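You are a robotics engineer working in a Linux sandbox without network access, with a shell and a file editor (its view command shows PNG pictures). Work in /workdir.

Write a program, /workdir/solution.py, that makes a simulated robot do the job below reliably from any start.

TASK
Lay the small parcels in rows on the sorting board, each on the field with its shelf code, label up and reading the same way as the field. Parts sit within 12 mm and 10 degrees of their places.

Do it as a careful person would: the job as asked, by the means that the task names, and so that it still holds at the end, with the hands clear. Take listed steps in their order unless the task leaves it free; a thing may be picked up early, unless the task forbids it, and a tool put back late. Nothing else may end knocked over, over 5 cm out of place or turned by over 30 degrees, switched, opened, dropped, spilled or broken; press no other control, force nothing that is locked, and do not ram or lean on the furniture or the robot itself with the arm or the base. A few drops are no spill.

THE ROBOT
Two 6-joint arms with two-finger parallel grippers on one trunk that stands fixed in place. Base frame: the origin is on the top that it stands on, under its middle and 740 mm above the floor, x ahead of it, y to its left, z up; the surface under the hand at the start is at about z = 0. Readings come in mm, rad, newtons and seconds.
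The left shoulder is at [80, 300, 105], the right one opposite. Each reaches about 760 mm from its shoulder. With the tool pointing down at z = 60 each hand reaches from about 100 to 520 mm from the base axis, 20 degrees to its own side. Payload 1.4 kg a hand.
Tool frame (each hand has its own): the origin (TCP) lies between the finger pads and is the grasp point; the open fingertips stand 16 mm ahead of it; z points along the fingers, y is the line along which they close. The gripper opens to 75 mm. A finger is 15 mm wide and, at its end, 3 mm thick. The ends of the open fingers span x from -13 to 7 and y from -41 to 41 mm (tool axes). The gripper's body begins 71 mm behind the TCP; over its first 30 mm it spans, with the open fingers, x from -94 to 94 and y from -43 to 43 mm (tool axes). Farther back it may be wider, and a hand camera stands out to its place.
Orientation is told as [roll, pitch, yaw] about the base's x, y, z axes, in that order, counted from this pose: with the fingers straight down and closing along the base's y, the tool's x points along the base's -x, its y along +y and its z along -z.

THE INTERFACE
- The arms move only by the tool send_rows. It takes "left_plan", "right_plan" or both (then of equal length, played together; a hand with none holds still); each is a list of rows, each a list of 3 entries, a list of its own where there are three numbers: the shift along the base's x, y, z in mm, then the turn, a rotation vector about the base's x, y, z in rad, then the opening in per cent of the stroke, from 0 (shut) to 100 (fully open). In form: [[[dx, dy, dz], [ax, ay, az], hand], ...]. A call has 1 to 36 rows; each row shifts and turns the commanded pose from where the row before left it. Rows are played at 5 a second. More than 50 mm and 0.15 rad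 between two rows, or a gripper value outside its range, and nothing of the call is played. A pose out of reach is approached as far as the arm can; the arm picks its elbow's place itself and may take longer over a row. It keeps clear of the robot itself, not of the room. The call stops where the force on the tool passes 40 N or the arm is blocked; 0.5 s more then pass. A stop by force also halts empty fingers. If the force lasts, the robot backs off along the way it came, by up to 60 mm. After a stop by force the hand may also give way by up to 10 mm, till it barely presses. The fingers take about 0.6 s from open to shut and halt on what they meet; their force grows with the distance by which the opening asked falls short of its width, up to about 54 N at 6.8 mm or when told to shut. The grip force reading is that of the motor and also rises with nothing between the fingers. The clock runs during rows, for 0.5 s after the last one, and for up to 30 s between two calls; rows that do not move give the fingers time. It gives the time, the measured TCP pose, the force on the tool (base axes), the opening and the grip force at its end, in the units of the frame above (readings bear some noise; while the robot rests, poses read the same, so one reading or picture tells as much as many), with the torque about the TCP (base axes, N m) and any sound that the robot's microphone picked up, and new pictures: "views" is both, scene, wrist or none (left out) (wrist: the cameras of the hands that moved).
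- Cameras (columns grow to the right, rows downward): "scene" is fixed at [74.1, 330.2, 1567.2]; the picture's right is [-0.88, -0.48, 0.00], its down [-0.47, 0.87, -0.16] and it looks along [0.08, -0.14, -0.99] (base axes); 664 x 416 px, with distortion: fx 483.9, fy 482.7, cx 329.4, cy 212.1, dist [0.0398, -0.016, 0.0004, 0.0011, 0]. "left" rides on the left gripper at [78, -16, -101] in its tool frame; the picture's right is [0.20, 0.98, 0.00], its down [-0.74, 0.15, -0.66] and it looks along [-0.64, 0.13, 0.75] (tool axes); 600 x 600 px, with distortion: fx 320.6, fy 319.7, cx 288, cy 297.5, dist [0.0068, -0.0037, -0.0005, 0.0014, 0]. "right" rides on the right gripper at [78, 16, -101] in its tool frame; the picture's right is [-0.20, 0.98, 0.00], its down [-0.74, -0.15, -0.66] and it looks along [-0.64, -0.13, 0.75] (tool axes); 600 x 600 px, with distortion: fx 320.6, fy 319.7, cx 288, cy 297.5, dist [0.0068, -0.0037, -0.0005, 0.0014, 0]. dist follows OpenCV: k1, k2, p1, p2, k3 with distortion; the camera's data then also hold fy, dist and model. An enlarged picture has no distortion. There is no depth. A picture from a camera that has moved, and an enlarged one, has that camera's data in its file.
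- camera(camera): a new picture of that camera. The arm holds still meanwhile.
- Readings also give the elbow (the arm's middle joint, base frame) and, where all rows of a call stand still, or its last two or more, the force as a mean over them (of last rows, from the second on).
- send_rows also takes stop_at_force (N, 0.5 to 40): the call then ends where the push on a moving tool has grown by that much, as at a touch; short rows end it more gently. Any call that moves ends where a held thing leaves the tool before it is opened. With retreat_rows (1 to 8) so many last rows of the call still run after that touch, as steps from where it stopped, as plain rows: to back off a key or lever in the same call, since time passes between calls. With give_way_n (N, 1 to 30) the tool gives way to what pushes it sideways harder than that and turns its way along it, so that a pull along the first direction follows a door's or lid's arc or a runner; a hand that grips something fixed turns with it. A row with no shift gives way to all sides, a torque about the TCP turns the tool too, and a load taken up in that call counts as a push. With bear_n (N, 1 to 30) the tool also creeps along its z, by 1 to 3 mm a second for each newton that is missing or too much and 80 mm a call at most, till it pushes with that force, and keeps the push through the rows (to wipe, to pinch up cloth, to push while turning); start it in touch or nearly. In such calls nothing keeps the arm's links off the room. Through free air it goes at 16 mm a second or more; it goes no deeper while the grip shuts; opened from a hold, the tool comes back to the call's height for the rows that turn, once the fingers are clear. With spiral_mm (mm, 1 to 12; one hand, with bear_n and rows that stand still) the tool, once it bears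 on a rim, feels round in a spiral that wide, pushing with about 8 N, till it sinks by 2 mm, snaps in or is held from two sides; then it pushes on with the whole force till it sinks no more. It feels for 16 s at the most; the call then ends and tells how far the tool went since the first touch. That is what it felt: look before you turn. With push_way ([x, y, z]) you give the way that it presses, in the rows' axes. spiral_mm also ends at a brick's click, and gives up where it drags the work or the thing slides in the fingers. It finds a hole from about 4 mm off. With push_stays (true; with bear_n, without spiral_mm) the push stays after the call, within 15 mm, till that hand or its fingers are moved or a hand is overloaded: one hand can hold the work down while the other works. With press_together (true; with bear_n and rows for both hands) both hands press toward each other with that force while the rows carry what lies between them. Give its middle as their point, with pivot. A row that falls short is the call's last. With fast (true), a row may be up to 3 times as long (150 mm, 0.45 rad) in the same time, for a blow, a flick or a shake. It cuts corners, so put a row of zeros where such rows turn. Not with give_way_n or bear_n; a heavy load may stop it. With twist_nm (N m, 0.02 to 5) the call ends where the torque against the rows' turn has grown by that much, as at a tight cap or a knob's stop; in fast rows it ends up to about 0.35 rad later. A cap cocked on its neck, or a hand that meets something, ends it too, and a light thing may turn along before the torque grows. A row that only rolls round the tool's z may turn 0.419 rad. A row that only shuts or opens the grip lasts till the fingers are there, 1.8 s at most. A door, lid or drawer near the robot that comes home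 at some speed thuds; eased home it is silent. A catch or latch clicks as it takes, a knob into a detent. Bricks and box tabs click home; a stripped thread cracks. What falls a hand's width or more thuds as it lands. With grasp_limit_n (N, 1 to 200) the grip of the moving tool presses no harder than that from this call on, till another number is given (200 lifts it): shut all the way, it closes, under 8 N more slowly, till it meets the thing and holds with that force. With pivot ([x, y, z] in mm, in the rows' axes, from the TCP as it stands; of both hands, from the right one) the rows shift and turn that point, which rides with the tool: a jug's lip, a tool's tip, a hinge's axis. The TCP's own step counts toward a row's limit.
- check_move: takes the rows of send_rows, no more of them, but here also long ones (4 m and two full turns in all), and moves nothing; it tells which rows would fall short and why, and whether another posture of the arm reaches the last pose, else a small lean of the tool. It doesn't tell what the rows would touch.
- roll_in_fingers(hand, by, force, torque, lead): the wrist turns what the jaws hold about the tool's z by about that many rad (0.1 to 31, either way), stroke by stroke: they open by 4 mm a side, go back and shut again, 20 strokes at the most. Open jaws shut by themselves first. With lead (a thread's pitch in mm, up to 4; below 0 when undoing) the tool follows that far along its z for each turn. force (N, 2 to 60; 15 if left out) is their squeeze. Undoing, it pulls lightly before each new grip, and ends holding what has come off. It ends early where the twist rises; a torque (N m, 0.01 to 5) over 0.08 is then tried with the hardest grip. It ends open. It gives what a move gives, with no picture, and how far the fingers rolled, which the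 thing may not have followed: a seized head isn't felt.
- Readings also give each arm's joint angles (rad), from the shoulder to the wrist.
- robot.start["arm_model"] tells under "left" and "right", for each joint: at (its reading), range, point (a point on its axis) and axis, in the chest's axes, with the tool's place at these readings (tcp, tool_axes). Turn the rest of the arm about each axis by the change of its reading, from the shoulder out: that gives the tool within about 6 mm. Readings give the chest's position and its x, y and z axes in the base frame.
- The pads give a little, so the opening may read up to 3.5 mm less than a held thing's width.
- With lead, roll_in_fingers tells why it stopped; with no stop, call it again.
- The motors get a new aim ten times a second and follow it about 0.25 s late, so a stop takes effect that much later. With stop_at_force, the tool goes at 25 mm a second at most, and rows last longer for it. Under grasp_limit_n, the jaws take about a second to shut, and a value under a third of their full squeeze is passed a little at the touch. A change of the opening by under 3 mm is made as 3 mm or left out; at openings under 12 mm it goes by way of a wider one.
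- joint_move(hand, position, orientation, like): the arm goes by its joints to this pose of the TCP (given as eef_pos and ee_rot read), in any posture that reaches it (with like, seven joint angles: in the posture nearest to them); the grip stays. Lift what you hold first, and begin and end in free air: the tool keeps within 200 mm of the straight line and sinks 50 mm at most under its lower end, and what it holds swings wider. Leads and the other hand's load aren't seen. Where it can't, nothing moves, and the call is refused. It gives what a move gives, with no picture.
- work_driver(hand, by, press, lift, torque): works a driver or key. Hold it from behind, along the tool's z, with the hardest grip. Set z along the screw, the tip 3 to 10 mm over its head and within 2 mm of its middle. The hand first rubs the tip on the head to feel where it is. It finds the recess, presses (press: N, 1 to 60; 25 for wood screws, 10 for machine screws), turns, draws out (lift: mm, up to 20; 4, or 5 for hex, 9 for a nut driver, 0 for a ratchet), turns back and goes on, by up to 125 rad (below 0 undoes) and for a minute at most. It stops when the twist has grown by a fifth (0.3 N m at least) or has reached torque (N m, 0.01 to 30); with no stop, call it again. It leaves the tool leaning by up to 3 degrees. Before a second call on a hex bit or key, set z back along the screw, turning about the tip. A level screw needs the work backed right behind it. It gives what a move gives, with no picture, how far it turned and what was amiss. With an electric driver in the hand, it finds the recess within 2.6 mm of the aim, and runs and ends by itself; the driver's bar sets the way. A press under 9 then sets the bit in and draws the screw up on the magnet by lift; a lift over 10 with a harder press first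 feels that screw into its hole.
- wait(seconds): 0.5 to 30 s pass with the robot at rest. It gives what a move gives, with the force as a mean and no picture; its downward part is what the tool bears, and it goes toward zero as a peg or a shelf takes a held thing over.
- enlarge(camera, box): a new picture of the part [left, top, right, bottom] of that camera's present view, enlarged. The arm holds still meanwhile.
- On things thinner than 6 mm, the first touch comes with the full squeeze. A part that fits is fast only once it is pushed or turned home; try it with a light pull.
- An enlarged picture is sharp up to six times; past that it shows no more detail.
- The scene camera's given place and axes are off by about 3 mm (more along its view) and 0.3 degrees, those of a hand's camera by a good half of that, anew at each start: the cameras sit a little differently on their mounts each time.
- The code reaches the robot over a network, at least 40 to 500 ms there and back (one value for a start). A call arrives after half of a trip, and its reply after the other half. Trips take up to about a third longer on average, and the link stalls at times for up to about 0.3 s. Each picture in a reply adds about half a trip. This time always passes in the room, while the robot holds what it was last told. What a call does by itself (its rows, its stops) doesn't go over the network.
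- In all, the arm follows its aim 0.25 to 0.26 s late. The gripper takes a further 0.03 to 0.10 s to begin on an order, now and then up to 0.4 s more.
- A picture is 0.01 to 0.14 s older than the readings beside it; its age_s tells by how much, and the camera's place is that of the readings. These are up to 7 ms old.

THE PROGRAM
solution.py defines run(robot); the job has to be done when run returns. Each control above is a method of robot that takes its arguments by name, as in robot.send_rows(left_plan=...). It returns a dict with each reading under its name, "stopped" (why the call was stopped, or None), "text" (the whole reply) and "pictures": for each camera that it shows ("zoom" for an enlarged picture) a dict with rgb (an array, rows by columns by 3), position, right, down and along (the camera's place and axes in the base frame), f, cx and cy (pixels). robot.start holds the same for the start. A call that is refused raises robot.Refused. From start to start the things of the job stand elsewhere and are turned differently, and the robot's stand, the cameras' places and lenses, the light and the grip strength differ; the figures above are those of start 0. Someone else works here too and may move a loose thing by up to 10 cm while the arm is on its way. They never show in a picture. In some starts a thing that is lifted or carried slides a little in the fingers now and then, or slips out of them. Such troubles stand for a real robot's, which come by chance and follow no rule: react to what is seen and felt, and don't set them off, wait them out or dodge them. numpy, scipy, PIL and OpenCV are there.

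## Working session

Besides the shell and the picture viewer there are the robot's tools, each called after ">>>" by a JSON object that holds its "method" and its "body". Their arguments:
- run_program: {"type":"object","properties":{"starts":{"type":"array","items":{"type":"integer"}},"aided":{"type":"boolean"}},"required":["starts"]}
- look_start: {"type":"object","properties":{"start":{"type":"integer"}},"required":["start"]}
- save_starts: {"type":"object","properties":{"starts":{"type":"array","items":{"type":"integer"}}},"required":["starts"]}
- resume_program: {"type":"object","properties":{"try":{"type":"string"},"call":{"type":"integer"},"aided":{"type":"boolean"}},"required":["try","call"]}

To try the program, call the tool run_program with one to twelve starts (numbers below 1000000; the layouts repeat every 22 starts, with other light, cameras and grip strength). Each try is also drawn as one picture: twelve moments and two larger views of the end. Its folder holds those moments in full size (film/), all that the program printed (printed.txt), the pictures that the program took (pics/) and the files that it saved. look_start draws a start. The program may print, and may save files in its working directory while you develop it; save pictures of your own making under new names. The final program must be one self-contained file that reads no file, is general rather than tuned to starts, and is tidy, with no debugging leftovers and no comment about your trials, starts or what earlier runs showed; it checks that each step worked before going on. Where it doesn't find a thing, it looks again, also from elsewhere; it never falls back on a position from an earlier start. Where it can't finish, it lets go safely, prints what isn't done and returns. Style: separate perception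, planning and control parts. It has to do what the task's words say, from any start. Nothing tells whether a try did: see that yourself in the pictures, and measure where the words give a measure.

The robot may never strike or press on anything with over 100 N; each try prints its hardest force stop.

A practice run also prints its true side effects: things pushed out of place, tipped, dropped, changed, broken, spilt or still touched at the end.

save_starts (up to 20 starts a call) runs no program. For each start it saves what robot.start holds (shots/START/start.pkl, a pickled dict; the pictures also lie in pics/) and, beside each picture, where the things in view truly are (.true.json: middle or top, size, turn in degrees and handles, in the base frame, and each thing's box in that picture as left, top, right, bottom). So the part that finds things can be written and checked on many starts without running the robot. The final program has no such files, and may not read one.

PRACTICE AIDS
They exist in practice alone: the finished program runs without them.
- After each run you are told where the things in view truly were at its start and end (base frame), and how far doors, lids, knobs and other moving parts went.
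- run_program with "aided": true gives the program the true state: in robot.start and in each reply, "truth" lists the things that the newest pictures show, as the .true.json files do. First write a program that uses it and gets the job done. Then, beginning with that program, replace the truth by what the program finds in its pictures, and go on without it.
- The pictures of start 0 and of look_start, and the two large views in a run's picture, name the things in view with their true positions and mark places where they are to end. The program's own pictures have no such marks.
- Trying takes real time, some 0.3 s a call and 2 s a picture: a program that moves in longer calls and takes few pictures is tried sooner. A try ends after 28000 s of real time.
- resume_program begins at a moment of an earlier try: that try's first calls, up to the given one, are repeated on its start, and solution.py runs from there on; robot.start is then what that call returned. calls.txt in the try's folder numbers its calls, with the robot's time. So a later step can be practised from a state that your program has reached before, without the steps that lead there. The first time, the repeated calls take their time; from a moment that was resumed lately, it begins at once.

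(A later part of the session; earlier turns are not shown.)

View /workdir/tmp/a.png

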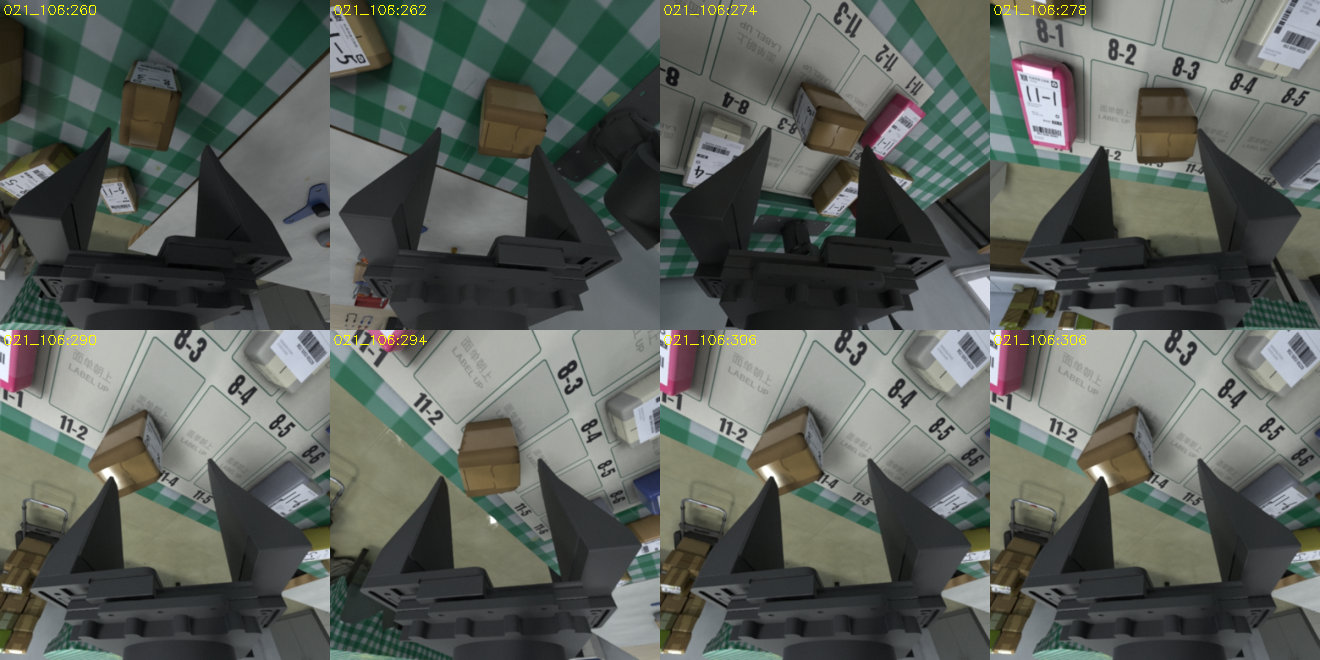

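```bash
cd /workdir && ls && wc -l src/*.py && cat src/40_scene.py
```

```text
dev
pics
runs
shots
solution.py
src
start0
tmp
   122 src/00_geometry.py
   167 src/05_robot.py
   281 src/10_views.py
   176 src/20_table.py
   137 src/25_reading.py
   134 src/30_labels.py
   138 src/35_outlines.py
   305 src/40_scene.py
   322 src/50_planning.py
   124 src/60_control.py
   328 src/70_job.py
  2234 total
# ======================================================================================
# Perception: the scene
# ======================================================================================

USUAL_HEIGHT, TALLEST = 42.0, 56.0
LEAST_BASELINE = 60.0
# How far a label may be from where it is expected: across, along, up, and about these three axes.
FROM_AFAR = (8, 8, 0.05, 0.001, 0.001, 0.1)
FROM_NEAR = (8, 8, 10, 0.1, 0.1, 0.1)
IN_HAND = (2.5, 10, 8, 0.2, 0.06, 0.05)
LABEL_SCALES = (4, 2.5, 1.5)
PRINT_SHARE, LEAST_READING = 0.04, 20.0
SUPPORT_ON_BOARD, SUPPORT_ON_TABLE = 0.15, 0.35


def rim_points(size):
    """Points round a box at half its height and at its foot, in its frame."""
    across, along = np.linspace(-0.5, 0.5, 3), np.linspace(-0.5, 0.5, 6)
    return np.array(list(itertools.product(across, along, (-0.5, -0.95)))) * size


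def spacing(box, other):
    """How far apart two boxes are when seen from above."""
    a, b = (Box(level(*box.pose[:2, 3], 50, yaw_of(box.pose)), np.r_[box.size[:2], 100]) for box in (box, other))
    return min(p.distance(apply(q.pose, rim_points(q.size) * (1, 1, 0.5))).min() for p, q in ((a, b), (b, a)))


@dataclass(eq=False)
class Parcel:
    """A parcel. The frame of its box is that of the label, if one shows on top."""
    box: Box
    label: Pattern = None
    readings: list = field(default_factory=list)
    eye: np.ndarray = None      # Where the label was seen from, for as long as its height is a guess.
    sized: bool = False         # The label's size and the parcel's height have been measured.
    perched: bool = False       # It may lie on something or lean on it.
    printed: bool = False       # There is print on top, though no label was made out.
    faced: bool = False         # It is known that a label which doesn't show on top isn't toward -x either.
    suspected: bool = False     # Only an outline seen from afar speaks for it.
    checked: bool = False       # The label's extent has been measured from straight above.
    code: str = None
    failures: int = 0

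    @property
    def bulk(self):
        """The room that it may take up."""
        ceiling = 2 * TALLEST if self.perched else TALLEST if self.eye is not None else 0.0
        extra = max(ceiling - self.box.size[2], 0.0)
        return Box(self.box.pose @ shift(z=extra), self.box.size + (0, 0, extra))

    @property
    def label_size(self):
        return np.array(self.label.shade.shape[::-1]) * self.label.pitch - 4

    def slid(self, pose, rise):
        """The pose, moved up along the line on which the label was seen."""
        sight = self.eye - pose[:3, 3]
        return shift(*sight * rise / sight[2]) @ pose

    def read(self, view, usable, codes):
        """Adds a reading of the label if all of it shows."""
        rgb, seen = view.sample(Sheet.covering(self.box.pose, *(self.label_size - 2), READ_PITCH).points(), usable=usable)
        if seen.all():
            self.readings.append(read_label(rgb, codes))

    def find_label(self, view, usable, spread):
        """The best fit of the label near where it is expected."""
        starts = [self.box.pose]
        if self.perched and self.eye is not None and spread is FROM_NEAR:
            tilts = [np.eye(4)] + [turn(axis, angle) for axis in "xy" for angle in (-0.45, 0.45)]
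            starts += [self.slid(self.box.pose, rise) @ tilt for rise in (18, 42) for tilt in tilts]
        elif spread is IN_HAND:
            starts += [shift(z=-slide) @ self.box.pose for slide in (10, 20)]
        fit = self.label.fit(view, usable, self.box.pose, spread, LABEL_SCALES)
        for start in starts:
            if fit.agreement < 0.8:
                other = self.label.fit(view, usable, self.label.search(view, usable, start, 30), spread, LABEL_SCALES)
                fit = max(fit, other, key=lambda option: option.agreement ** 2 * option.area)
        return fit

    def check_label(self, view):
        """Measures the label anew in a view from above, since shade or a slanting view may have cut it short."""
        for pose, size in find_labels(view, Sheet.covering(self.box.pose, 110, 190, 0.75)):
            across, along, _ = apply(inverse(self.box.pose), pose[:3, 3])
            if abs(across) < 5 and abs(along) < 20:
                self.box.pose, self.box.size[1] = self.box.pose @ shift(across, along), size[1] / LABEL_SHARE
                self.label, self.checked = label_pattern(view, self.box.pose, size), True

    def triangulate(self, pose, eye):
        """Corrects the label's scale, and the pose found with it, by the two lines of sight."""
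        apart = (self.box.pose[:3, 3] - self.eye) - (pose[:3, 3] - eye)
        scale = float(np.clip((eye - self.eye) @ apart / (apart @ apart), 0.8, 1.25))
        self.label = replace(self.label, pitch=self.label.pitch * scale)
        self.box.size[:2] *= scale
        return shift(*(scale - 1) * (pose[:3, 3] - eye)) @ pose


class Scene:
    """What is known of the board and the parcels, in the frame in which the scene camera sees them."""

    def __init__(self, board):
        self.board, self.ground, self.overview = board, None, None
        self.parcels, self.lost, self.refuted = [], [], []
        self.fixtures = TRUNK + FOOTINGS + [board.rail]

    @property
    def missing(self):
        """How many more fields there are than parcels, suspected ones included."""
        return len(self.board.fields) - len(self.parcels)

    def doubts(self, pose):
        """How often a close look has shown nothing at this place."""
        return sum(gap(pose, other)[0] < 12 for other in self.refuted)

    def drop_suspects(self):
        """Keeps only the parcels that are certain, and gives how many are then missing."""
        self.parcels = [parcel for parcel in self.parcels if not parcel.suspected]
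        return self.missing

    def others(self, parcel):
        return [other.box for other in self.parcels if other is not parcel]

    def lose(self, parcel):
        """Takes a parcel off the table's list, but remembers its label."""
        self.parcels.remove(parcel)
        if parcel.sized and parcel.label is not None:
            self.lost.append(parcel)

    def regain(self, parcel):
        self.lost = [other for other in self.lost if other is not parcel]
        self.parcels.append(parcel)

    def touches(self, parcel):
        return min(spacing(parcel.box, other) for other in self.others(parcel) + [self.board.rail]) < 2

    def visible(self, view, parcel):
        """The view's usable mask, less what may stand before a parcel."""
        distance = np.linalg.norm(parcel.box.pose[:2, 3] - view.eye[:2])
        top = parcel.box.corners()[:, 2].max()
        return view.without([box for box in self.others(parcel) + self.fixtures if box.pose[2, 3] > top - 3
                             and np.linalg.norm(box.pose[:2, 3] - view.eye[:2]) < distance and spacing(box, parcel.box) > 0], 0)

    def follow(self, view, parcel, near):
        """Finds a labelled parcel again. Gives True, False if it has gone, or None if the view can't tell."""
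        fit = parcel.find_label(view, self.visible(view, parcel), FROM_NEAR if near else FROM_AFAR)
        share = fit.area / parcel.label.area
        if share < 0.5 or fit.agreement < 0.68:
            return False if share > 0.8 and (fit.agreement < 0.5 or not near) else None
        pose = fit.pose
        if parcel.eye is not None:
            measured = near and (parcel.sized or np.linalg.norm(view.eye - parcel.eye) > LEAST_BASELINE)
            pose = parcel.triangulate(pose, view.eye) if measured and not parcel.sized else pose
            parcel.eye = None if measured else view.eye.copy()
        flat = tilt_of(pose) < 0.07
        parcel.box.pose = level(*pose[:3, 3], yaw_of(pose)) if flat else pose
        if near and parcel.eye is None:
            if not parcel.sized or (flat and not self.touches(parcel)):
                parcel.box.size[2] = np.clip(pose[2, 3] - self.board.floor_at(pose), 20, TALLEST + 4)
            parcel.sized, parcel.perched = True, False
        return True

    def recognise(self, view, pose, size, scores):
        """The lost parcel whose label this is, put where it shows, or None."""
        for parcel in self.lost:
            alike = np.abs(size / parcel.label_size - 1).min() < 0.06
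            if alike and scores.get(parcel.code, 0) > max(scores.values()) - 3:
                parcel.eye = view.eye.copy()
                parcel.box.pose = parcel.slid(pose, self.board.floor_at(pose) + parcel.box.size[2] - pose[2, 3])
                return parcel
        return None

    def is_known(self, view, pose):
        """Whether the line of sight to a label meets the top of a parcel whose label is known."""
        pixel = view.project(pose[:3, 3])
        return any(np.all(np.abs(apply(inverse(box.pose), view.on_plane(pixel, box.pose[2, 3]))[:2]) < box.size[:2] / 2)
                   for box in (parcel.box for parcel in self.parcels if parcel.label is not None))

    def adopt_labels(self, view, sheet, hints=()):
        """Makes parcels of the new labels that show on the sheet; they replace parcels without one at their place."""
        for pose, size in find_labels(view, sheet, hints):
            sight = view.eye - pose[:3, 3]
            if np.hypot(*sight[:2]) > 1.2 * sight[2] or self.is_known(view, pose) or self.doubts(pose) > 1:
                continue
            pose, scores = label_scores(view, pose, size, list(self.board.fields))
            if max(scores.values()) < LEAST_READING:
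                continue
            under = [parcel for parcel in self.parcels if parcel.label is None and parcel.box.distance(pose[:3, 3]) < 12]
            if (found := self.recognise(view, pose, size, scores)) is None:
                box = Box(pose, np.r_[size / LABEL_SHARE, pose[2, 3] - self.board.floor_at(pose)])
                sized = any(parcel.sized and abs(parcel.box.pose[2, 3] - pose[2, 3]) < 1 for parcel in under)
                found = Parcel(box, label_pattern(view, pose, size), [scores], None if sized else view.eye.copy(), sized,
                               checked=view is self.overview)
            self.parcels = [parcel for parcel in self.parcels if parcel not in under]
            self.regain(found)

    def outline(self, view, boxes, margin):
        """A view's evidence for things other than these boxes."""
        return Outline.of(view, view.without(self.fixtures, 4) & view.without(boxes, margin), self.ground)

    def survey(self, view):
        """Takes in a view of the whole table from above."""
        self.overview = view
        blanks = [parcel for parcel in self.parcels if parcel.label is None and view.share(parcel.box.pose, parcel.box.size[:2]) > 0.7]
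        gone = [parcel for parcel in self.parcels if parcel.label is not None and self.follow(view, parcel, False) is False]
        for parcel in blanks + gone:
            self.lose(parcel)
        stayed = list(self.parcels)
        for parcel in stayed:
            if parcel.label is not None and parcel.eye is None and not parcel.checked and tilt_of(parcel.box.pose) < 0.01:
                parcel.check_label(view)
        self.adopt_labels(view, replace(SURVEY_SHEET, pose=shift(z=USUAL_HEIGHT) @ SURVEY_SHEET.pose))
        new = [parcel for parcel in self.parcels if parcel not in stayed]
        for parcel in gone:
            covers = [other for other in self.parcels if other.sized and spacing(parcel.box, other.box) < 0]
            if covers and parcel not in new and self.missing > 0:
                self.regain(parcel)
        if self.ground is None:
            self.ground = Ground(view, self.board, self.others(None) + TRUNK + FOOTINGS)
        if self.missing > 0:
            for box in self.outline(view, [parcel.bulk for parcel in self.parcels], 5).boxes(self.ground):
                before = [parcel.failures for parcel in blanks if gap(parcel.box.pose, box.pose)[0] < 30]
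                if self.doubts(box.pose) < 2:
                    self.parcels.append(Parcel(box, suspected=True, failures=max(before + [self.doubts(box.pose)])))
        for parcel in new:
            parcel.perched = self.touches(parcel)
        self.assign()

    def search(self, view, spot):
        """Takes in a hand camera's view of the table round a spot."""
        self.adopt_labels(view, Sheet.covering(spot, 300, 300, 0.75))
        boxes = self.outline(view, [parcel.bulk for parcel in self.parcels], 8).boxes(self.ground)
        self.parcels += [Parcel(box, suspected=True) for box in boxes if gap(box.pose, spot)[0] < 120 and not self.doubts(box.pose)]
        self.assign()

    def examine(self, view, parcel):
        """Looks closely for a parcel. Gives the parcel that is there now, if any."""
        if parcel.label is not None:
            seen = self.follow(view, parcel, True)
            if seen and len(parcel.readings) < 3:
                parcel.read(view, self.visible(view, parcel), list(self.board.fields))
        elif found := self.uncover(view, parcel):
            return found
        else:
            seen = self.trace(view, parcel)
            if seen and parcel.printed and (found := self.uncover(view, parcel, [(parcel.box.pose, LABEL_SHARE * parcel.box.size[:2])])):
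                return found
        if seen is False:
            self.refuted.append(parcel.box.pose)
            self.lose(parcel)
        return parcel if seen else None

    def uncover(self, view, parcel, hints=()):
        """The parcel that takes this one's place because a label shows on its top, or None."""
        known = list(self.parcels)
        self.adopt_labels(view, Sheet.covering(parcel.box.pose, 200, 220, 0.75), hints)
        new = [other for other in self.parcels if other not in known and parcel not in self.parcels]
        return min(new, key=lambda other: gap(other.box.pose, parcel.box.pose)[0], default=None)

    def trace(self, view, parcel):
        """Fits a parcel to its outline. Gives True, False if it isn't there, or None if the view can't tell."""
        outline = self.outline(view, self.others(parcel), 3)
        box = outline.fit(parcel.box, (2, 3, 1.5), self.ground)
        support, shown = outline.support(box)
        needed = SUPPORT_ON_BOARD if self.board.floor_at(box.pose) > 0 else SUPPORT_ON_TABLE
        if shown < 0.3 or support < needed * shown:
            return False if shown > 0.5 and support < (needed - 0.2) * shown else None
        share = print_share(view, self.visible(view, parcel), box.pose, 0.55 * box.size[:2])
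        parcel.box, parcel.suspected, parcel.printed = box, False, share is not None and share > PRINT_SHARE
        return True

    def find_face(self, view, parcel):
        """Tells from the long side of a parcel that shows which way its label faces, and turns its frame that way."""
        box = parcel.box
        if apply(inverse(box.pose), view.eye)[0] < 0:
            box.pose = box.pose @ turn("z", np.pi)
        face = box.pose @ shift(x=box.size[0] / 2, z=-box.size[2] / 2) @ turn("y", np.pi / 2)
        before = [other for other in self.others(parcel) + self.fixtures if apply(inverse(face), other.corners())[:, 2].max() > 10]
        share = print_share(view, view.without(before, 0), face, (0.6 * box.size[2], 0.7 * box.size[1]))
        parcel.faced = True
        if share is not None and share < PRINT_SHARE:
            box.pose = box.pose @ turn("z", np.pi)

    def assign(self):
        """Gives each label the code that makes all of them read best together. Once all are found, suspects go."""
        codes = list(self.board.fields)
        labelled = [parcel for parcel in self.parcels if parcel.label is not None]
        scores = [[sum(reading[code] for reading in parcel.readings) for code in codes] for parcel in labelled]
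        for parcel in labelled:
            parcel.code = None
        if labelled:
            for row, column in zip(*linear_sum_assignment(scores, maximize=True)):
                labelled[row].code = codes[column]
        if sum(not parcel.suspected for parcel in self.parcels) >= len(codes):
            self.drop_suspects()

    def place_of(self, parcel):
        return self.board.fields[parcel.code] @ shift(z=parcel.box.size[2])

    def is_placed(self, parcel, distance=7.0, angle=0.1):
        if parcel.code is None or parcel.eye is not None:
            return False
        step = difference(parcel.box.pose, self.place_of(parcel))
        return np.linalg.norm(step[:2]) < distance and np.linalg.norm(step[3:]) < angle and abs(step[2]) < 9
```

```bash
cd /workdir && cat src/35_outlines.py
```

```text
# ======================================================================================
# Perception: outlines of parcels that show no label
# ======================================================================================

EDGE_RADIUS = 4.0


@dataclass(eq=False)
class Outline:
    """A view's evidence for things: +1 where something covers the ground, -1 where it is bare."""
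    view: View
    evidence: np.ndarray

    @classmethod
    def of(cls, view, usable, ground, scale=0.5):
        matrix = np.diag([scale, scale, 1.0]) @ view.matrix
        matrix[:2, 2] += (scale - 1) / 2
        rgb = cv2.resize(view.rgb, None, fx=scale, fy=scale, interpolation=cv2.INTER_AREA)
        usable = cv2.resize(usable, rgb.shape[1::-1], interpolation=cv2.INTER_NEAREST)
        small = View(rgb, view.pose, matrix, usable)
        pixels = np.stack(np.meshgrid(np.arange(rgb.shape[1]), np.arange(rgb.shape[0])), -1)
        on_board = MAP_SHEET.sample(ground.height, small.on_plane(pixels, BOARD_TOP)) > BOARD_TOP / 2
        points = small.on_plane(pixels, BOARD_TOP * on_board[..., None])
        known = (MAP_SHEET.sample(ground.known.astype(np.float32), points) > 0.99) & (usable > 0)
        if known.sum() < 500:
            return cls(small, np.zeros(known.shape, np.float32))
        expected, colour = MAP_SHEET.sample(ground.colour, points), log_colour(blur(rgb, 0.7))
        source = np.dstack([hue(expected), np.ones(known.shape)])
        bare, inputs, outputs = known, source[known][::7], hue(colour)[known][::7]
        mixing = np.vstack([np.eye(2), np.median(outputs - inputs[:, :2], 0)])
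        for width in (0.2, 0.1, 0.07, 0.07):
            trust = 1 / (1 + (np.linalg.norm(outputs - inputs @ mixing, axis=1) / width) ** 4)
            weighted = inputs * trust[:, None]
            anchor = 0.002 * trust.sum() * np.diag([1.0, 1.0, 0.0])
            mixing = np.linalg.solve(weighted.T @ inputs + anchor, weighted.T @ outputs + anchor[:, :2])
        tint = (source @ mixing).astype(np.float32)
        green = np.maximum(tint[..., 0] - np.percentile(tint[..., 0][known], 3), 0)
        off_green = cls._beyond(hue(colour)[..., 0], tint[..., 0]) / (0.07 + 0.35 * green)
        off_hue = np.hypot(off_green, cls._beyond(hue(colour)[..., 1], tint[..., 1]) / (0.1 + 0.15 * green))
        bare = known & (off_hue < 0.7)
        light = expected.mean(-1) + masked_blur(colour.mean(-1) - expected.mean(-1), bare, 25)
        off_light = cls._beyond(colour.mean(-1), light.astype(np.float32))
        strange = np.maximum(off_hue, np.where(off_light > 0, off_light / 0.22, -off_light / np.where(on_board, 0.3, 1.2)))
        sure = np.where(on_board, 0.6, np.clip(green / 0.25, 0.2, 1.0))
        evidence = np.clip(2 * (strange - 1), -1, 1)
        evidence[cls._unlike(colour.mean(-1), expected.mean(-1), known & on_board) & (evidence < 0.7)] = 0.7
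        return cls(small, (np.where(evidence < 0, evidence * sure, evidence) * known).astype(np.float32))

    @staticmethod
    def _beyond(value, expected):
        return value - np.clip(value, cv2.erode(expected, disc(1)), cv2.dilate(expected, disc(1)))

    @staticmethod
    def _unlike(seen, expected, area):
        """Finds things as pale as the board: by edges that it hasn't, by its print missing, and by what lies between these."""
        seen, expected = (masked_blur(image, area, 1.2) - masked_blur(image, area, 3.0) for image in (seen, expected))
        marks = blur((seen - expected) ** 2 - 0.75 * (seen ** 2 + expected ** 2), 1.7) > 0.008 ** 2
        return morph(morph(marks & morph(area, cv2.MORPH_ERODE, 3), cv2.MORPH_CLOSE, 12), cv2.MORPH_ERODE, 4) & area

    def less(self, boxes, margin=2.0):
        return Outline(self.view, self.evidence * self.view.without(boxes, margin))

    def contour(self, box):
        """The outline in the picture of a box with rounded edges, or None if it isn't ahead."""
        corners = box.corners(-EDGE_RADIUS)
        depth = apply(inverse(self.view.pose), corners)[:, 2]
        if depth.min() < 25:
            return None
        angles = np.arange(8) * np.pi / 4
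        ring = np.stack([np.cos(angles), np.sin(angles)], 1) * EDGE_RADIUS * self.view.matrix[0, 0]
        pixels = (self.view.project(corners)[:, None] + ring / depth[:, None, None]).reshape(-1, 2)
        return cv2.convexHull(pixels.astype(np.float32))[:, 0]

    def scorer(self, near):
        """A function that sums the evidence, in square mm at the distance of a point, within a box's outline."""
        sums = np.cumsum(blur(self.evidence, 0.8), 1)
        steps = ((np.arange(24) + 0.5) / 24).astype(np.float32)[None, :, None]
        pitch = apply(inverse(self.view.pose), near)[2] / self.view.matrix[0, 0]

        def score(box):
            contour = self.contour(box)
            if contour is None:
                return 0.0
            sides = np.roll(contour, -1, 0) - contour
            where = contour[:, None] + steps * sides[:, None]
            along = cv2.remap(sums, where[..., 0] - 0.5, where[..., 1], cv2.INTER_LINEAR, borderMode=cv2.BORDER_REPLICATE)
            return float(along.mean(1) @ sides[:, 1] * pitch ** 2)

        return score

    def fit(self, guess, spread, ground):
        """The box resting near the guess that fits best, its size known to the spread."""
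        score, floor = self.scorer(guess.pose[:3, 3]), ground.board.floor_at(guess.pose)

        def box_of(values):
            size = np.maximum(values[3:], 20.0)
            return Box(level(values[0], values[1], floor + size[2], values[2] / 60), size)

        def cost(values):
            return 20 * np.sum(((values[3:] - guess.size) / spread) ** 2) - score(box_of(values))

        best = np.r_[guess.pose[:2, 3], 60 * yaw_of(guess.pose), guess.size]
        for step in (8.0, 3.0):
            simplex = best + np.vstack([np.zeros(6), step * np.eye(6)])
            best = minimize(cost, best, method="Nelder-Mead",
                            options=dict(initial_simplex=simplex, xatol=0.2, fatol=1.0, maxfev=500)).x
        return box_of(best)

    def support(self, box):
        """The mean evidence within a box's outline, and the share of it for which there is any."""
        whole, known, evidence = (Outline(self.view, image.astype(np.float32)).scorer(box.pose[:3, 3])(box)
                                  for image in (np.ones_like(self.evidence), self.evidence != 0, self.evidence))
        return evidence / max(whole, 1.0), known / max(whole, 1.0)

    def boxes(self, ground):
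        """Boxes for the parcel-sized things that the evidence shows on the table, the clearest first."""
        boxes, rest = [], self
        pitch = self.view.eye[2] / self.view.matrix[0, 0]
        for _ in range(14):
            heat = blur(rest.evidence, 16 / pitch)
            if heat.max() < 0.2:
                break
            peak = np.unravel_index(heat.argmax(), heat.shape)[::-1]
            middle = self.view.on_plane(peak, 35.0)
            guesses = [Box(level(*middle[:2], 50, yaw) @ shift(y=along), np.array([42.0, 98.0, 50.0]))
                       for yaw in np.arange(12) * np.pi / 12 for along in (-24, -12, 0, 12, 24)]
            box = rest.fit(max(guesses, key=rest.scorer(middle)), (12, 20, 4), ground)
            if box.size[0] > box.size[1]:
                box = Box(box.pose @ turn("z", np.pi / 2), box.size[[1, 0, 2]])
            if rest.support(box)[0] > 0.25 and 26 < box.size[0] < 70 and 40 < box.size[1] < 135 and box.pose[0, 3] > 0:
                boxes.append(box)
                rest = rest.less([box], 4.0)
            blank = np.ones(heat.shape, np.uint8)
            cv2.circle(blank, tuple(map(int, peak)), int(25 / pitch), 0, -1)
            rest = Outline(rest.view, rest.evidence * blank)
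        return boxes
```

```bash
cd /workdir && cat src/50_planning.py
```

```text
# ======================================================================================
# Planning
# ======================================================================================

PICK_PLAYS, PLACE_PLAY = (10.0, 15.0, 8.0, 6.0, 4.5, 3.0), 5.0
LEAST_BITE, TIP_RETREAT = 9.0, 50.0
LOOK_HEIGHT = 115.0
MOVE_COST, AWKWARD = 4.0, 6.0
MOST_FAILURES = 7
MIDDLE = np.array([290.0, 0.0])
# Leans, twists and sideways offsets of a grasp, for the edge of the reach; the parcel follows the fingers as they shut.
LEANS = np.array([(lean, 0.0, 0.0) for lean in (0.0, 0.12, -0.12, 0.24, -0.24, 0.35, -0.35)])
SLANTS = np.array(list(itertools.product(LEANS[:, 0], (0.0, 0.2, -0.2, 0.4, -0.4), (0.0, 5.0, -5.0, 10.0, -10.0))))


@dataclass(eq=False)
class Move:
    """One arm takes a parcel by a grasp, given in the parcel's frame, and lets go of it at a pose."""
    side: str
    grasp: np.ndarray
    goal: np.ndarray
    purpose: str
    cost: float


def aim_for(parcel):
    return "place" if parcel.label is not None else "clear" if parcel.printed else "tip"


def grip_depth(box, purpose):
    """How far below a parcel's top the fingers end."""
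    return np.clip(box.size[2] - (17 if purpose == "tip" else 9), 15, 29)


def grasps_for(box, purpose):
    """Tool poses in a parcel's frame, closing across its width, with the cost of each."""
    poses, costs = [], []
    for heading, pitch, along, shallow in itertools.product(
            (90, -90), (0, 10, 20, 30, 40, -10, -20), (0, -15, 15, -32, 32), (False, True)):
        depth = 15.0 if shallow else grip_depth(box, purpose)
        poses.append(turn("z", np.radians(heading)) @ shift(x=along, z=TIP - depth) @ turn("y", -np.radians(pitch)) @ DOWN)
        costs.append((pitch / 20) ** 2 + abs(along) / 12 + AWKWARD * (shallow + (abs(along) > 20)))
    return np.array(poses), np.array(costs)


def tip_heights(grasps, opening):
    """How high the two fingertips are for each tool pose."""
    return apply_each(grasps, np.array([(0, -opening / 2, TIP), (0, opening / 2, TIP)]))[..., 2]


def slanted(box, grasps, lean, twist, offset):
    """The grasps at a slant, raised as far as keeps the lower finger off the ground."""
    poses = shift(z=-12) @ turn("y", lean) @ shift(z=12) @ grasps @ turn("z", twist) @ shift(y=offset)
    poses[:, 2, 3] += np.maximum(5 - box.size[2] - tip_heights(poses, STROKE).min(1), 0)
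    return poses


def tipped(box, spot):
    """The pose in which a parcel is held over one edge, about to lie down on a spot with its x up."""
    width, _, height = box.size
    angle = np.clip(np.arctan2(width, height) + 0.28, 1.05, 1.35)
    finger_room = (PLACE_PLAY + 4) * np.sin(angle) - (height - grip_depth(box, "tip")) * np.cos(angle)
    return spot @ shift(x=height / 2, z=max(finger_room + 2, 0)) @ turn("y", -angle) @ shift(x=width / 2, z=height)


def landed(box, board):
    """The box of a parcel that was let go over one edge, once it has lain down."""
    spot = level(*apply(box.pose, (-box.size[0] / 2, 0, -box.size[2]))[:2], 0, np.arctan2(-box.pose[0, 1], box.pose[1, 1]))
    spot = spot @ shift(x=-box.size[2] / 2)
    return Box(spot @ shift(z=board.floor_at(spot) + box.size[0]), box.size[::-1].copy())


def retreat_from(tipping):
    """The level shift that draws the lower finger from under a tipped parcel."""
    return shift(*TIP_RETREAT * tipping[:2, 2] / np.linalg.norm(tipping[:2, 2]))


def step_aside(tool):
    """The tool's pose a little higher, and farther from the part of the robot that is nearest to the hand."""
    middle = apply(tool, (0, 0, -70))
    away = middle[:2] - min(TRUNK + FOOTINGS, key=lambda box: box.distance(middle)).pose[:2, 3]
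    return shift(*25 * away / np.linalg.norm(away), 12) @ tool


def clearances(poses, points, obstacles):
    """For each pose, how far the points that ride on it stay from the obstacles, up to 20 mm."""
    room = np.full(len(poses), 20.0)
    spread = np.linalg.norm(points, axis=1).max()
    for box in obstacles:
        near = box.distance(poses[:, :3, 3]) < spread + 20
        if near.any():
            room[near] = np.minimum(room[near], box.distance(apply_each(poses[near], points)).min(1))
    return room


class Planner:
    """Chooses arms, grasps, resting places and ways."""

    def __init__(self, scene, calibrations):
        self.scene, self.calibrations = scene, calibrations
        self.failed = {side: [] for side in SIDES}      # Tool poses at which something didn't work out.

    def obstacles(self, parcel):
        return [other.bulk for other in self.scene.parcels if other is not parcel] + self.scene.fixtures

    def room(self, side, tools):
        """The room that the joints have: the robot goes by their readings, but their end stops are where they truly are."""
        return np.minimum(joint_room(side, self.calibrations[side].joints(tools)), limit_room(joints_for(side, tools)) + 0.01)

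    def stance_costs(self, side, tools, opening, obstacles):
        """How awkward these tool poses are for an arm; infinite where it can't go."""
        there, above = self.room(side, tools), self.room(side, shift(z=20) @ tools)
        points = hand_points(side, min(opening, STROKE))
        lowest = (tools[:, 2, :3] @ points.T).min(1) + tools[:, 2, 3]
        able = (there > 0.01) & (above > 0) & (lowest > 2)
        motors = link_frames(side, joints_for(side, tools[able]))[2] @ WRIST_MOTOR.pose
        clear = np.minimum(clearances(tools[able], points, obstacles), clearances(motors, rim_points(WRIST_MOTOR.size), obstacles))
        room = np.minimum(there - 0.05, above)[able]
        costs = np.full(len(tools), np.inf)
        costs[able] = np.where(clear > -2, 1.5 * np.exp(-room / 0.1) + 200 * np.maximum(-room, 0) + 3 * np.exp(-clear / 4), np.inf)
        for pose in self.failed[side]:
            alike = (tools[:, :3, :3] * pose[:3, :3]).sum((1, 2)) > 2.9
            costs[alike & (np.linalg.norm((tools - pose)[:, :3, 3], axis=1) < 30)] += AWKWARD
        return costs

    def hold_costs(self, poses, grasps, opening, obstacles):
        """Costs of holding a parcel at each pose (rows) with each arm and grasp (columns)."""
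        tools = (poses[:, None] @ grasps).reshape(-1, 4, 4)
        return np.hstack([self.stance_costs(side, tools, opening, obstacles).reshape(len(poses), len(grasps)) for side in SIDES])

    def free_spots(self, size, obstacles):
        """Poses on the ground where a box of this size can lie flat and free, with the cost of each."""
        scene, points = self.scene, rim_points(size + (10, 10, 0)) + (0, 0, size[2])
        spots = np.array([level(x, y, 0, yaw) for x in range(135, 450, 35) for y in range(-385, 386, 35)
                          for yaw in np.arange(8) * np.pi / 4])
        foot = apply_each(spots, points * (1, 1, 0))
        on_board = scene.board.plate.distance(foot + (0, 0, 1)) < 0
        inside = Box(scene.ground.table.pose, scene.ground.table.size - (80, 80, 0)).distance(foot - (0, 0, 1)) < 0
        spots[on_board.all(1), 2, 3] = BOARD_TOP
        spots = spots[inside.all(1) & (on_board.all(1) | ~on_board.any(1))]
        clear = clearances(spots, points, obstacles)
        costs = 2 * np.exp(-clear / 10) + np.linalg.norm(spots[:, :2, 3] - MIDDLE, axis=1) / 150
        return spots[clear > 8], costs[clear > 8]

    def goals(self, parcel, obstacles, purpose):
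        """Poses at which to let go of a parcel for this purpose, with the cost of each."""
        box = parcel.box
        if purpose == "place":
            offsets = np.array([0.0, -2.5, 2.5])
            poses = np.array([self.scene.place_of(parcel) @ shift(x=offset) for offset in offsets])
            loose = [other.bulk for other in self.scene.parcels if other is not parcel and not self.scene.is_placed(other)]
            free = (clearances(poses, rim_points(box.size), obstacles) > 3) & (clearances(poses, rim_points(box.size), loose) > 9)
            return poses[free], np.abs(offsets[free]) / 2.5
        if purpose == "tip":
            spots, costs = self.free_spots(box.size[::-1] + (30, 10, 0), obstacles)
            poses = tipped(box, spots)
        else:
            spots, costs = self.free_spots(box.size, obstacles + [Box(shift(z=50) @ self.scene.board.plate.pose,
                                                                     self.scene.board.plate.size + (0, 0, 50))])
            poses = spots @ shift(z=box.size[2])
        return poses, costs

    def first_grasps(self, box, purpose, obstacles):
        """The grasps worth weighing and the cost of each as such; for each arm and grasp, its best slant and the cost of that."""
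        grasps, costs = grasps_for(box, purpose)
        body = Box(box.pose, box.size + (14, 14, 0))
        options, stances = [], []
        for slants, opening, avoided in ((LEANS, box.size[0] + 2 * PLACE_PLAY, obstacles), (SLANTS, STROKE, obstacles + [body])):
            poses = np.vstack([slanted(box, grasps, *slant) for slant in slants])
            biting = np.tile(tip_heights(poses, box.size[0]).max(1) < -LEAST_BITE, 2)
            by_arm = np.where(biting, self.hold_costs(box.pose[None], poses, opening, avoided)[0], np.inf).reshape(2, len(slants), -1)
            options.append(poses.reshape(len(slants), -1, 4, 4))
            stances.append(np.hstack(by_arm) + (np.abs(slants) @ (30, 20, 0.3))[:, None])
            if (stances[0] + np.tile(costs, 2)).min() < 2 * AWKWARD:
                break
        options, stances = np.vstack(options), np.vstack(stances)
        kept = costs < AWKWARD
        kept[np.argsort(costs + stances.reshape(-1, len(grasps)).min(0))[:6]] = True
        columns = np.flatnonzero(np.tile(kept, 2))
        return grasps[kept], costs[kept], options[stances.argmin(0)[columns], columns % len(grasps)], stances.min(0)[columns]

    def move_for(self, parcel, purpose, rests, arm):
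        """The first move of the best way to place, tip or clear away a parcel with up to so many rests, or None."""
        box, obstacles = parcel.box, self.obstacles(parcel)
        grasps, grasp_costs, slants, slant_costs = self.first_grasps(box, purpose, obstacles)
        goals, goal_costs = self.goals(parcel, obstacles, purpose)
        if not len(goals) or np.isinf(slant_costs).all():
            return None
        if slant_costs.min() > AWKWARD:
            for column in np.flatnonzero(np.isfinite(slant_costs)):
                side = SIDES[column // len(grasps)]
                way = np.array(self.climb(side, box.pose @ slants[column], None))
                slant_costs[column] += 400 * max(0.03 - self.room(side, way).min(), 0)
        wide, narrow = box.size[0] + 2 * PICK_PLAYS[0], box.size[0] + 2 * PLACE_PLAY
        taking = np.tile(grasp_costs, 2) + MOVE_COST
        ending = self.hold_costs(goals, grasps, narrow, obstacles) + goal_costs[:, None]
        if purpose == "tip":
            ending += self.hold_costs(np.array([retreat_from(goal) @ goal for goal in goals]), grasps, narrow, obstacles)
        change = np.repeat([side != arm for side in SIDES], len(grasps))
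        first = taking + slant_costs + change * (0.4 + 0.3 * slant_costs.min())
        options = [(first + ending, goals, purpose)]
        if rests and options[0][0].min() > 2.3 * MOVE_COST:
            spots, spot_costs = self.free_spots(box.size, obstacles)
            spots = spots @ shift(z=box.size[2])
            resting, onward = self.hold_costs(spots, grasps, wide, obstacles), ending.min(0)
            for _ in range(rests if len(spots) else 0):
                by_spot = resting + ((resting + taking + onward).min(1) + spot_costs)[:, None]
                options.append((first + by_spot, spots, "rest"))
                onward = by_spot.min(0)
        costs, poses, purpose = min(options, key=lambda option: option[0].min())
        row, column = np.unravel_index(costs.argmin(), costs.shape)
        if np.isinf(costs[row, column]):
            return None
        return Move(SIDES[column // len(grasps)], slants[column], poses[row], purpose, costs[row, column])

    def next_move(self, parcels, arm):
        """Which parcel to move now, why, and how. Those that need room to rest or turn go while the middle is free."""
        def urgency(parcel):
            if parcel.box.corners()[:, 2].max() > parcel.box.size[2] + BOARD_TOP + 7:
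                return parcel.failures - 2, 0, 0.0
            if parcel.label is None:
                return parcel.failures - 1, 0, 0.0
            x, y = self.scene.place_of(parcel)[:2, 3]
            move = self.move_for(parcel, "place", 0, arm)
            if move is None or move.cost > 2.3 * MOVE_COST:
                return parcel.failures, 2, -abs(y) - x
            return parcel.failures, 1 if abs(y) > 150 else 3, 500 * (move.side != arm) - x

        for parcel in sorted(parcels, key=urgency):
            if move := self.move_for(parcel, aim_for(parcel), 2, arm):
                return parcel, aim_for(parcel), move
        return None

    def clearing_move(self, stuck, arm):
        """A move that takes a parcel away which lies on the field of one that is stuck, or close beside that."""
        places = [Box(self.scene.place_of(parcel), parcel.box.size) for parcel in stuck if parcel.code is not None]
        for near, margin in ((places, 12), ([parcel.box for parcel in stuck], 25)):
            for parcel in self.scene.parcels:
                in_the_way = any(spacing(parcel.box, box) < margin for box in near if box is not parcel.box)
                if in_the_way and parcel.failures < MOST_FAILURES and (move := self.move_for(parcel, "clear", 1, arm)):
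                    return parcel, "clear", move
        return None

    def opening_for(self, parcel, move):
        """The opening with which the fingers pass best between a parcel and its neighbours."""
        tool, width, obstacles = (parcel.box.pose @ move.grasp)[None], parcel.box.size[0], self.obstacles(parcel)
        enough = 14 if parcel.label is None else 9

        def room(play):
            points = hand_points(move.side, width + 2 * play)
            return min(enough, clearances(tool, points, [parcel.box])[0], clearances(tool, points, obstacles)[0] + 1,
                       apply(tool[0], points)[:, 2].min() + 3)

        return min(width + 2 * max(PICK_PLAYS, key=room), STROKE)

    def search_spots(self):
        """Places spread over the part of the table that the arms reach, first those hidden from the scene camera."""
        spots = [level(x, y, USUAL_HEIGHT, 0) for y in range(-660, 661, 165) for x in (120, 265, 410)]
        return sorted((spot for spot in spots if self.scene.ground.table.distance(spot[:3, 3] * (1, 1, 0)) < 30
                       and min(box.distance(spot[:3, 3]) for box in TRUNK + FOOTINGS) > 20),
                      key=lambda spot: min(self.scene.overview.share(spot, (160, 160)), 0.9))

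    def viewpoint(self, parcel, sides, sideways):
        """One of these arms, the first if it will do, and a tool pose to see a parcel's top or long side from."""
        box, obstacles, best = parcel.box, self.obstacles(parcel), (np.inf, None, None)
        for side, heading, back in itertools.product(sides, np.arange(16) * np.pi / 8, (0, 40, 80, 130)):
            tool = level(*box.pose[:2, 3], LOOK_HEIGHT, yaw_of(box.pose) + heading) @ shift(x=-back) @ DOWN
            tool = self.reachable(side, tool)
            cost = self.stance_costs(side, shift(z=-20) @ tool[None], STROKE, obstacles)[0] + 2.0 * (side != sides[0])
            cost += 4 * tilt_of(tool @ DOWN) + abs(back - (80 if sideways else 0)) / 60
            if sideways:
                eye = apply(tool, (78, 0, -101))
                face = apply(box.pose, (np.sign(-np.cos(heading)) * box.size[0] / 2, 0, -0.6 * box.size[2]))
                hidden = clearances(np.eye(4)[None], np.linspace(face, eye, 20)[1:], obstacles)[0]
                cost += 6 * np.sin(heading) ** 2 + 4 * np.exp(-max(hidden, -5) / 6)
            else:
                cost += 1.5 * np.cos(heading) ** 2
            best = min(best, (cost, side, tool), key=lambda option: option[0])
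        return best[1:]

    def bearing_poses(self, side):
        """Tool poses from which an arm's camera sees the board, whose print can't be mistaken as the checks can."""
        spots = [pose[:2, 3] - MOUNTS[side][:2] for pose in self.scene.board.fields.values()]
        spots = sorted((spot for spot in spots if np.linalg.norm(spot) > 230), key=lambda spot: abs(np.linalg.norm(spot) - 290))
        middle = self.scene.board.plate.pose[:2, 3] - MOUNTS[side][:2]
        for spot in spots[:3]:
            swing = np.arctan2(*spot[::-1])
            roll = np.clip(wrap(np.arctan2(*(middle - spot)[::-1]) - swing), -1.4, 1.4)
            yield self.reachable(side, level(*(MOUNTS[side][:2] + spot), LOOK_HEIGHT + 15, swing + roll) @ DOWN)

    def reachable(self, side, tool):
        """The pose, with the fingers leaned from the shoulder or toward it as little as it takes to get there."""
        x, y = tool[:2, 3] - MOUNTS[side][:2]
        axis, leans = np.array([y, -x, 0.0]) / np.hypot(x, y), 0.035 * np.array(sorted(range(-10, 20), key=abs))
        options = np.tile(tool, (len(leans), 1, 1))
        options[:, :3, :3] = Rotation.from_rotvec(leans[:, None] * axis).as_matrix() @ tool[:3, :3]
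        return options[np.argmax(np.minimum(self.room(side, options), 0.04))]

    def climb(self, side, tool, load):
        """Poses from the given one straight up till hand and load are above all parcels."""
        points = np.vstack([hand_points(side, STROKE), load.corners() if load else np.empty((0, 3))])
        tallest = max([TALLEST] + [parcel.bulk.corners()[:, 2].max() for parcel in self.scene.parcels])
        height, poses = tallest + (22 if load else 42), [tool]
        while (lack := height - apply(poses[-1], points)[:, 2].min()) > 1:
            poses.append(self.reachable(side, shift(z=poses[-1][2, 3] - tool[2, 3] + min(lack, 20)) @ tool))
        return poses

    def route(self, side, start, goal, load=None):
        """Poses that lead up from the start and round, over the table, to above the goal."""
        calibration = self.calibrations[side]
        up, end = self.climb(side, start, load), self.climb(side, goal, load)[-1]
        first, last = calibration.joints(up[-1]), calibration.joints(end)
        front = max(start[0, 3], goal[0, 3], self.scene.ground.table.corners()[:, 0].max() - 110)
        sweep = []
        for joints in np.linspace(first, last, int(np.abs(last - first).max() / 0.11) + 2)[1:-1]:
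            tool = calibration.true(forward(side, joints))
            crowding = 20 - clearances(tool[None], hand_points(side, STROKE), TRUNK)[0]
            tool[0, 3] = min(tool[0, 3] + crowding, front if load else np.inf)
            sweep.append(self.climb(side, self.reachable(side, tool), load)[-1])
        return up[1:] + sweep + [end]
```

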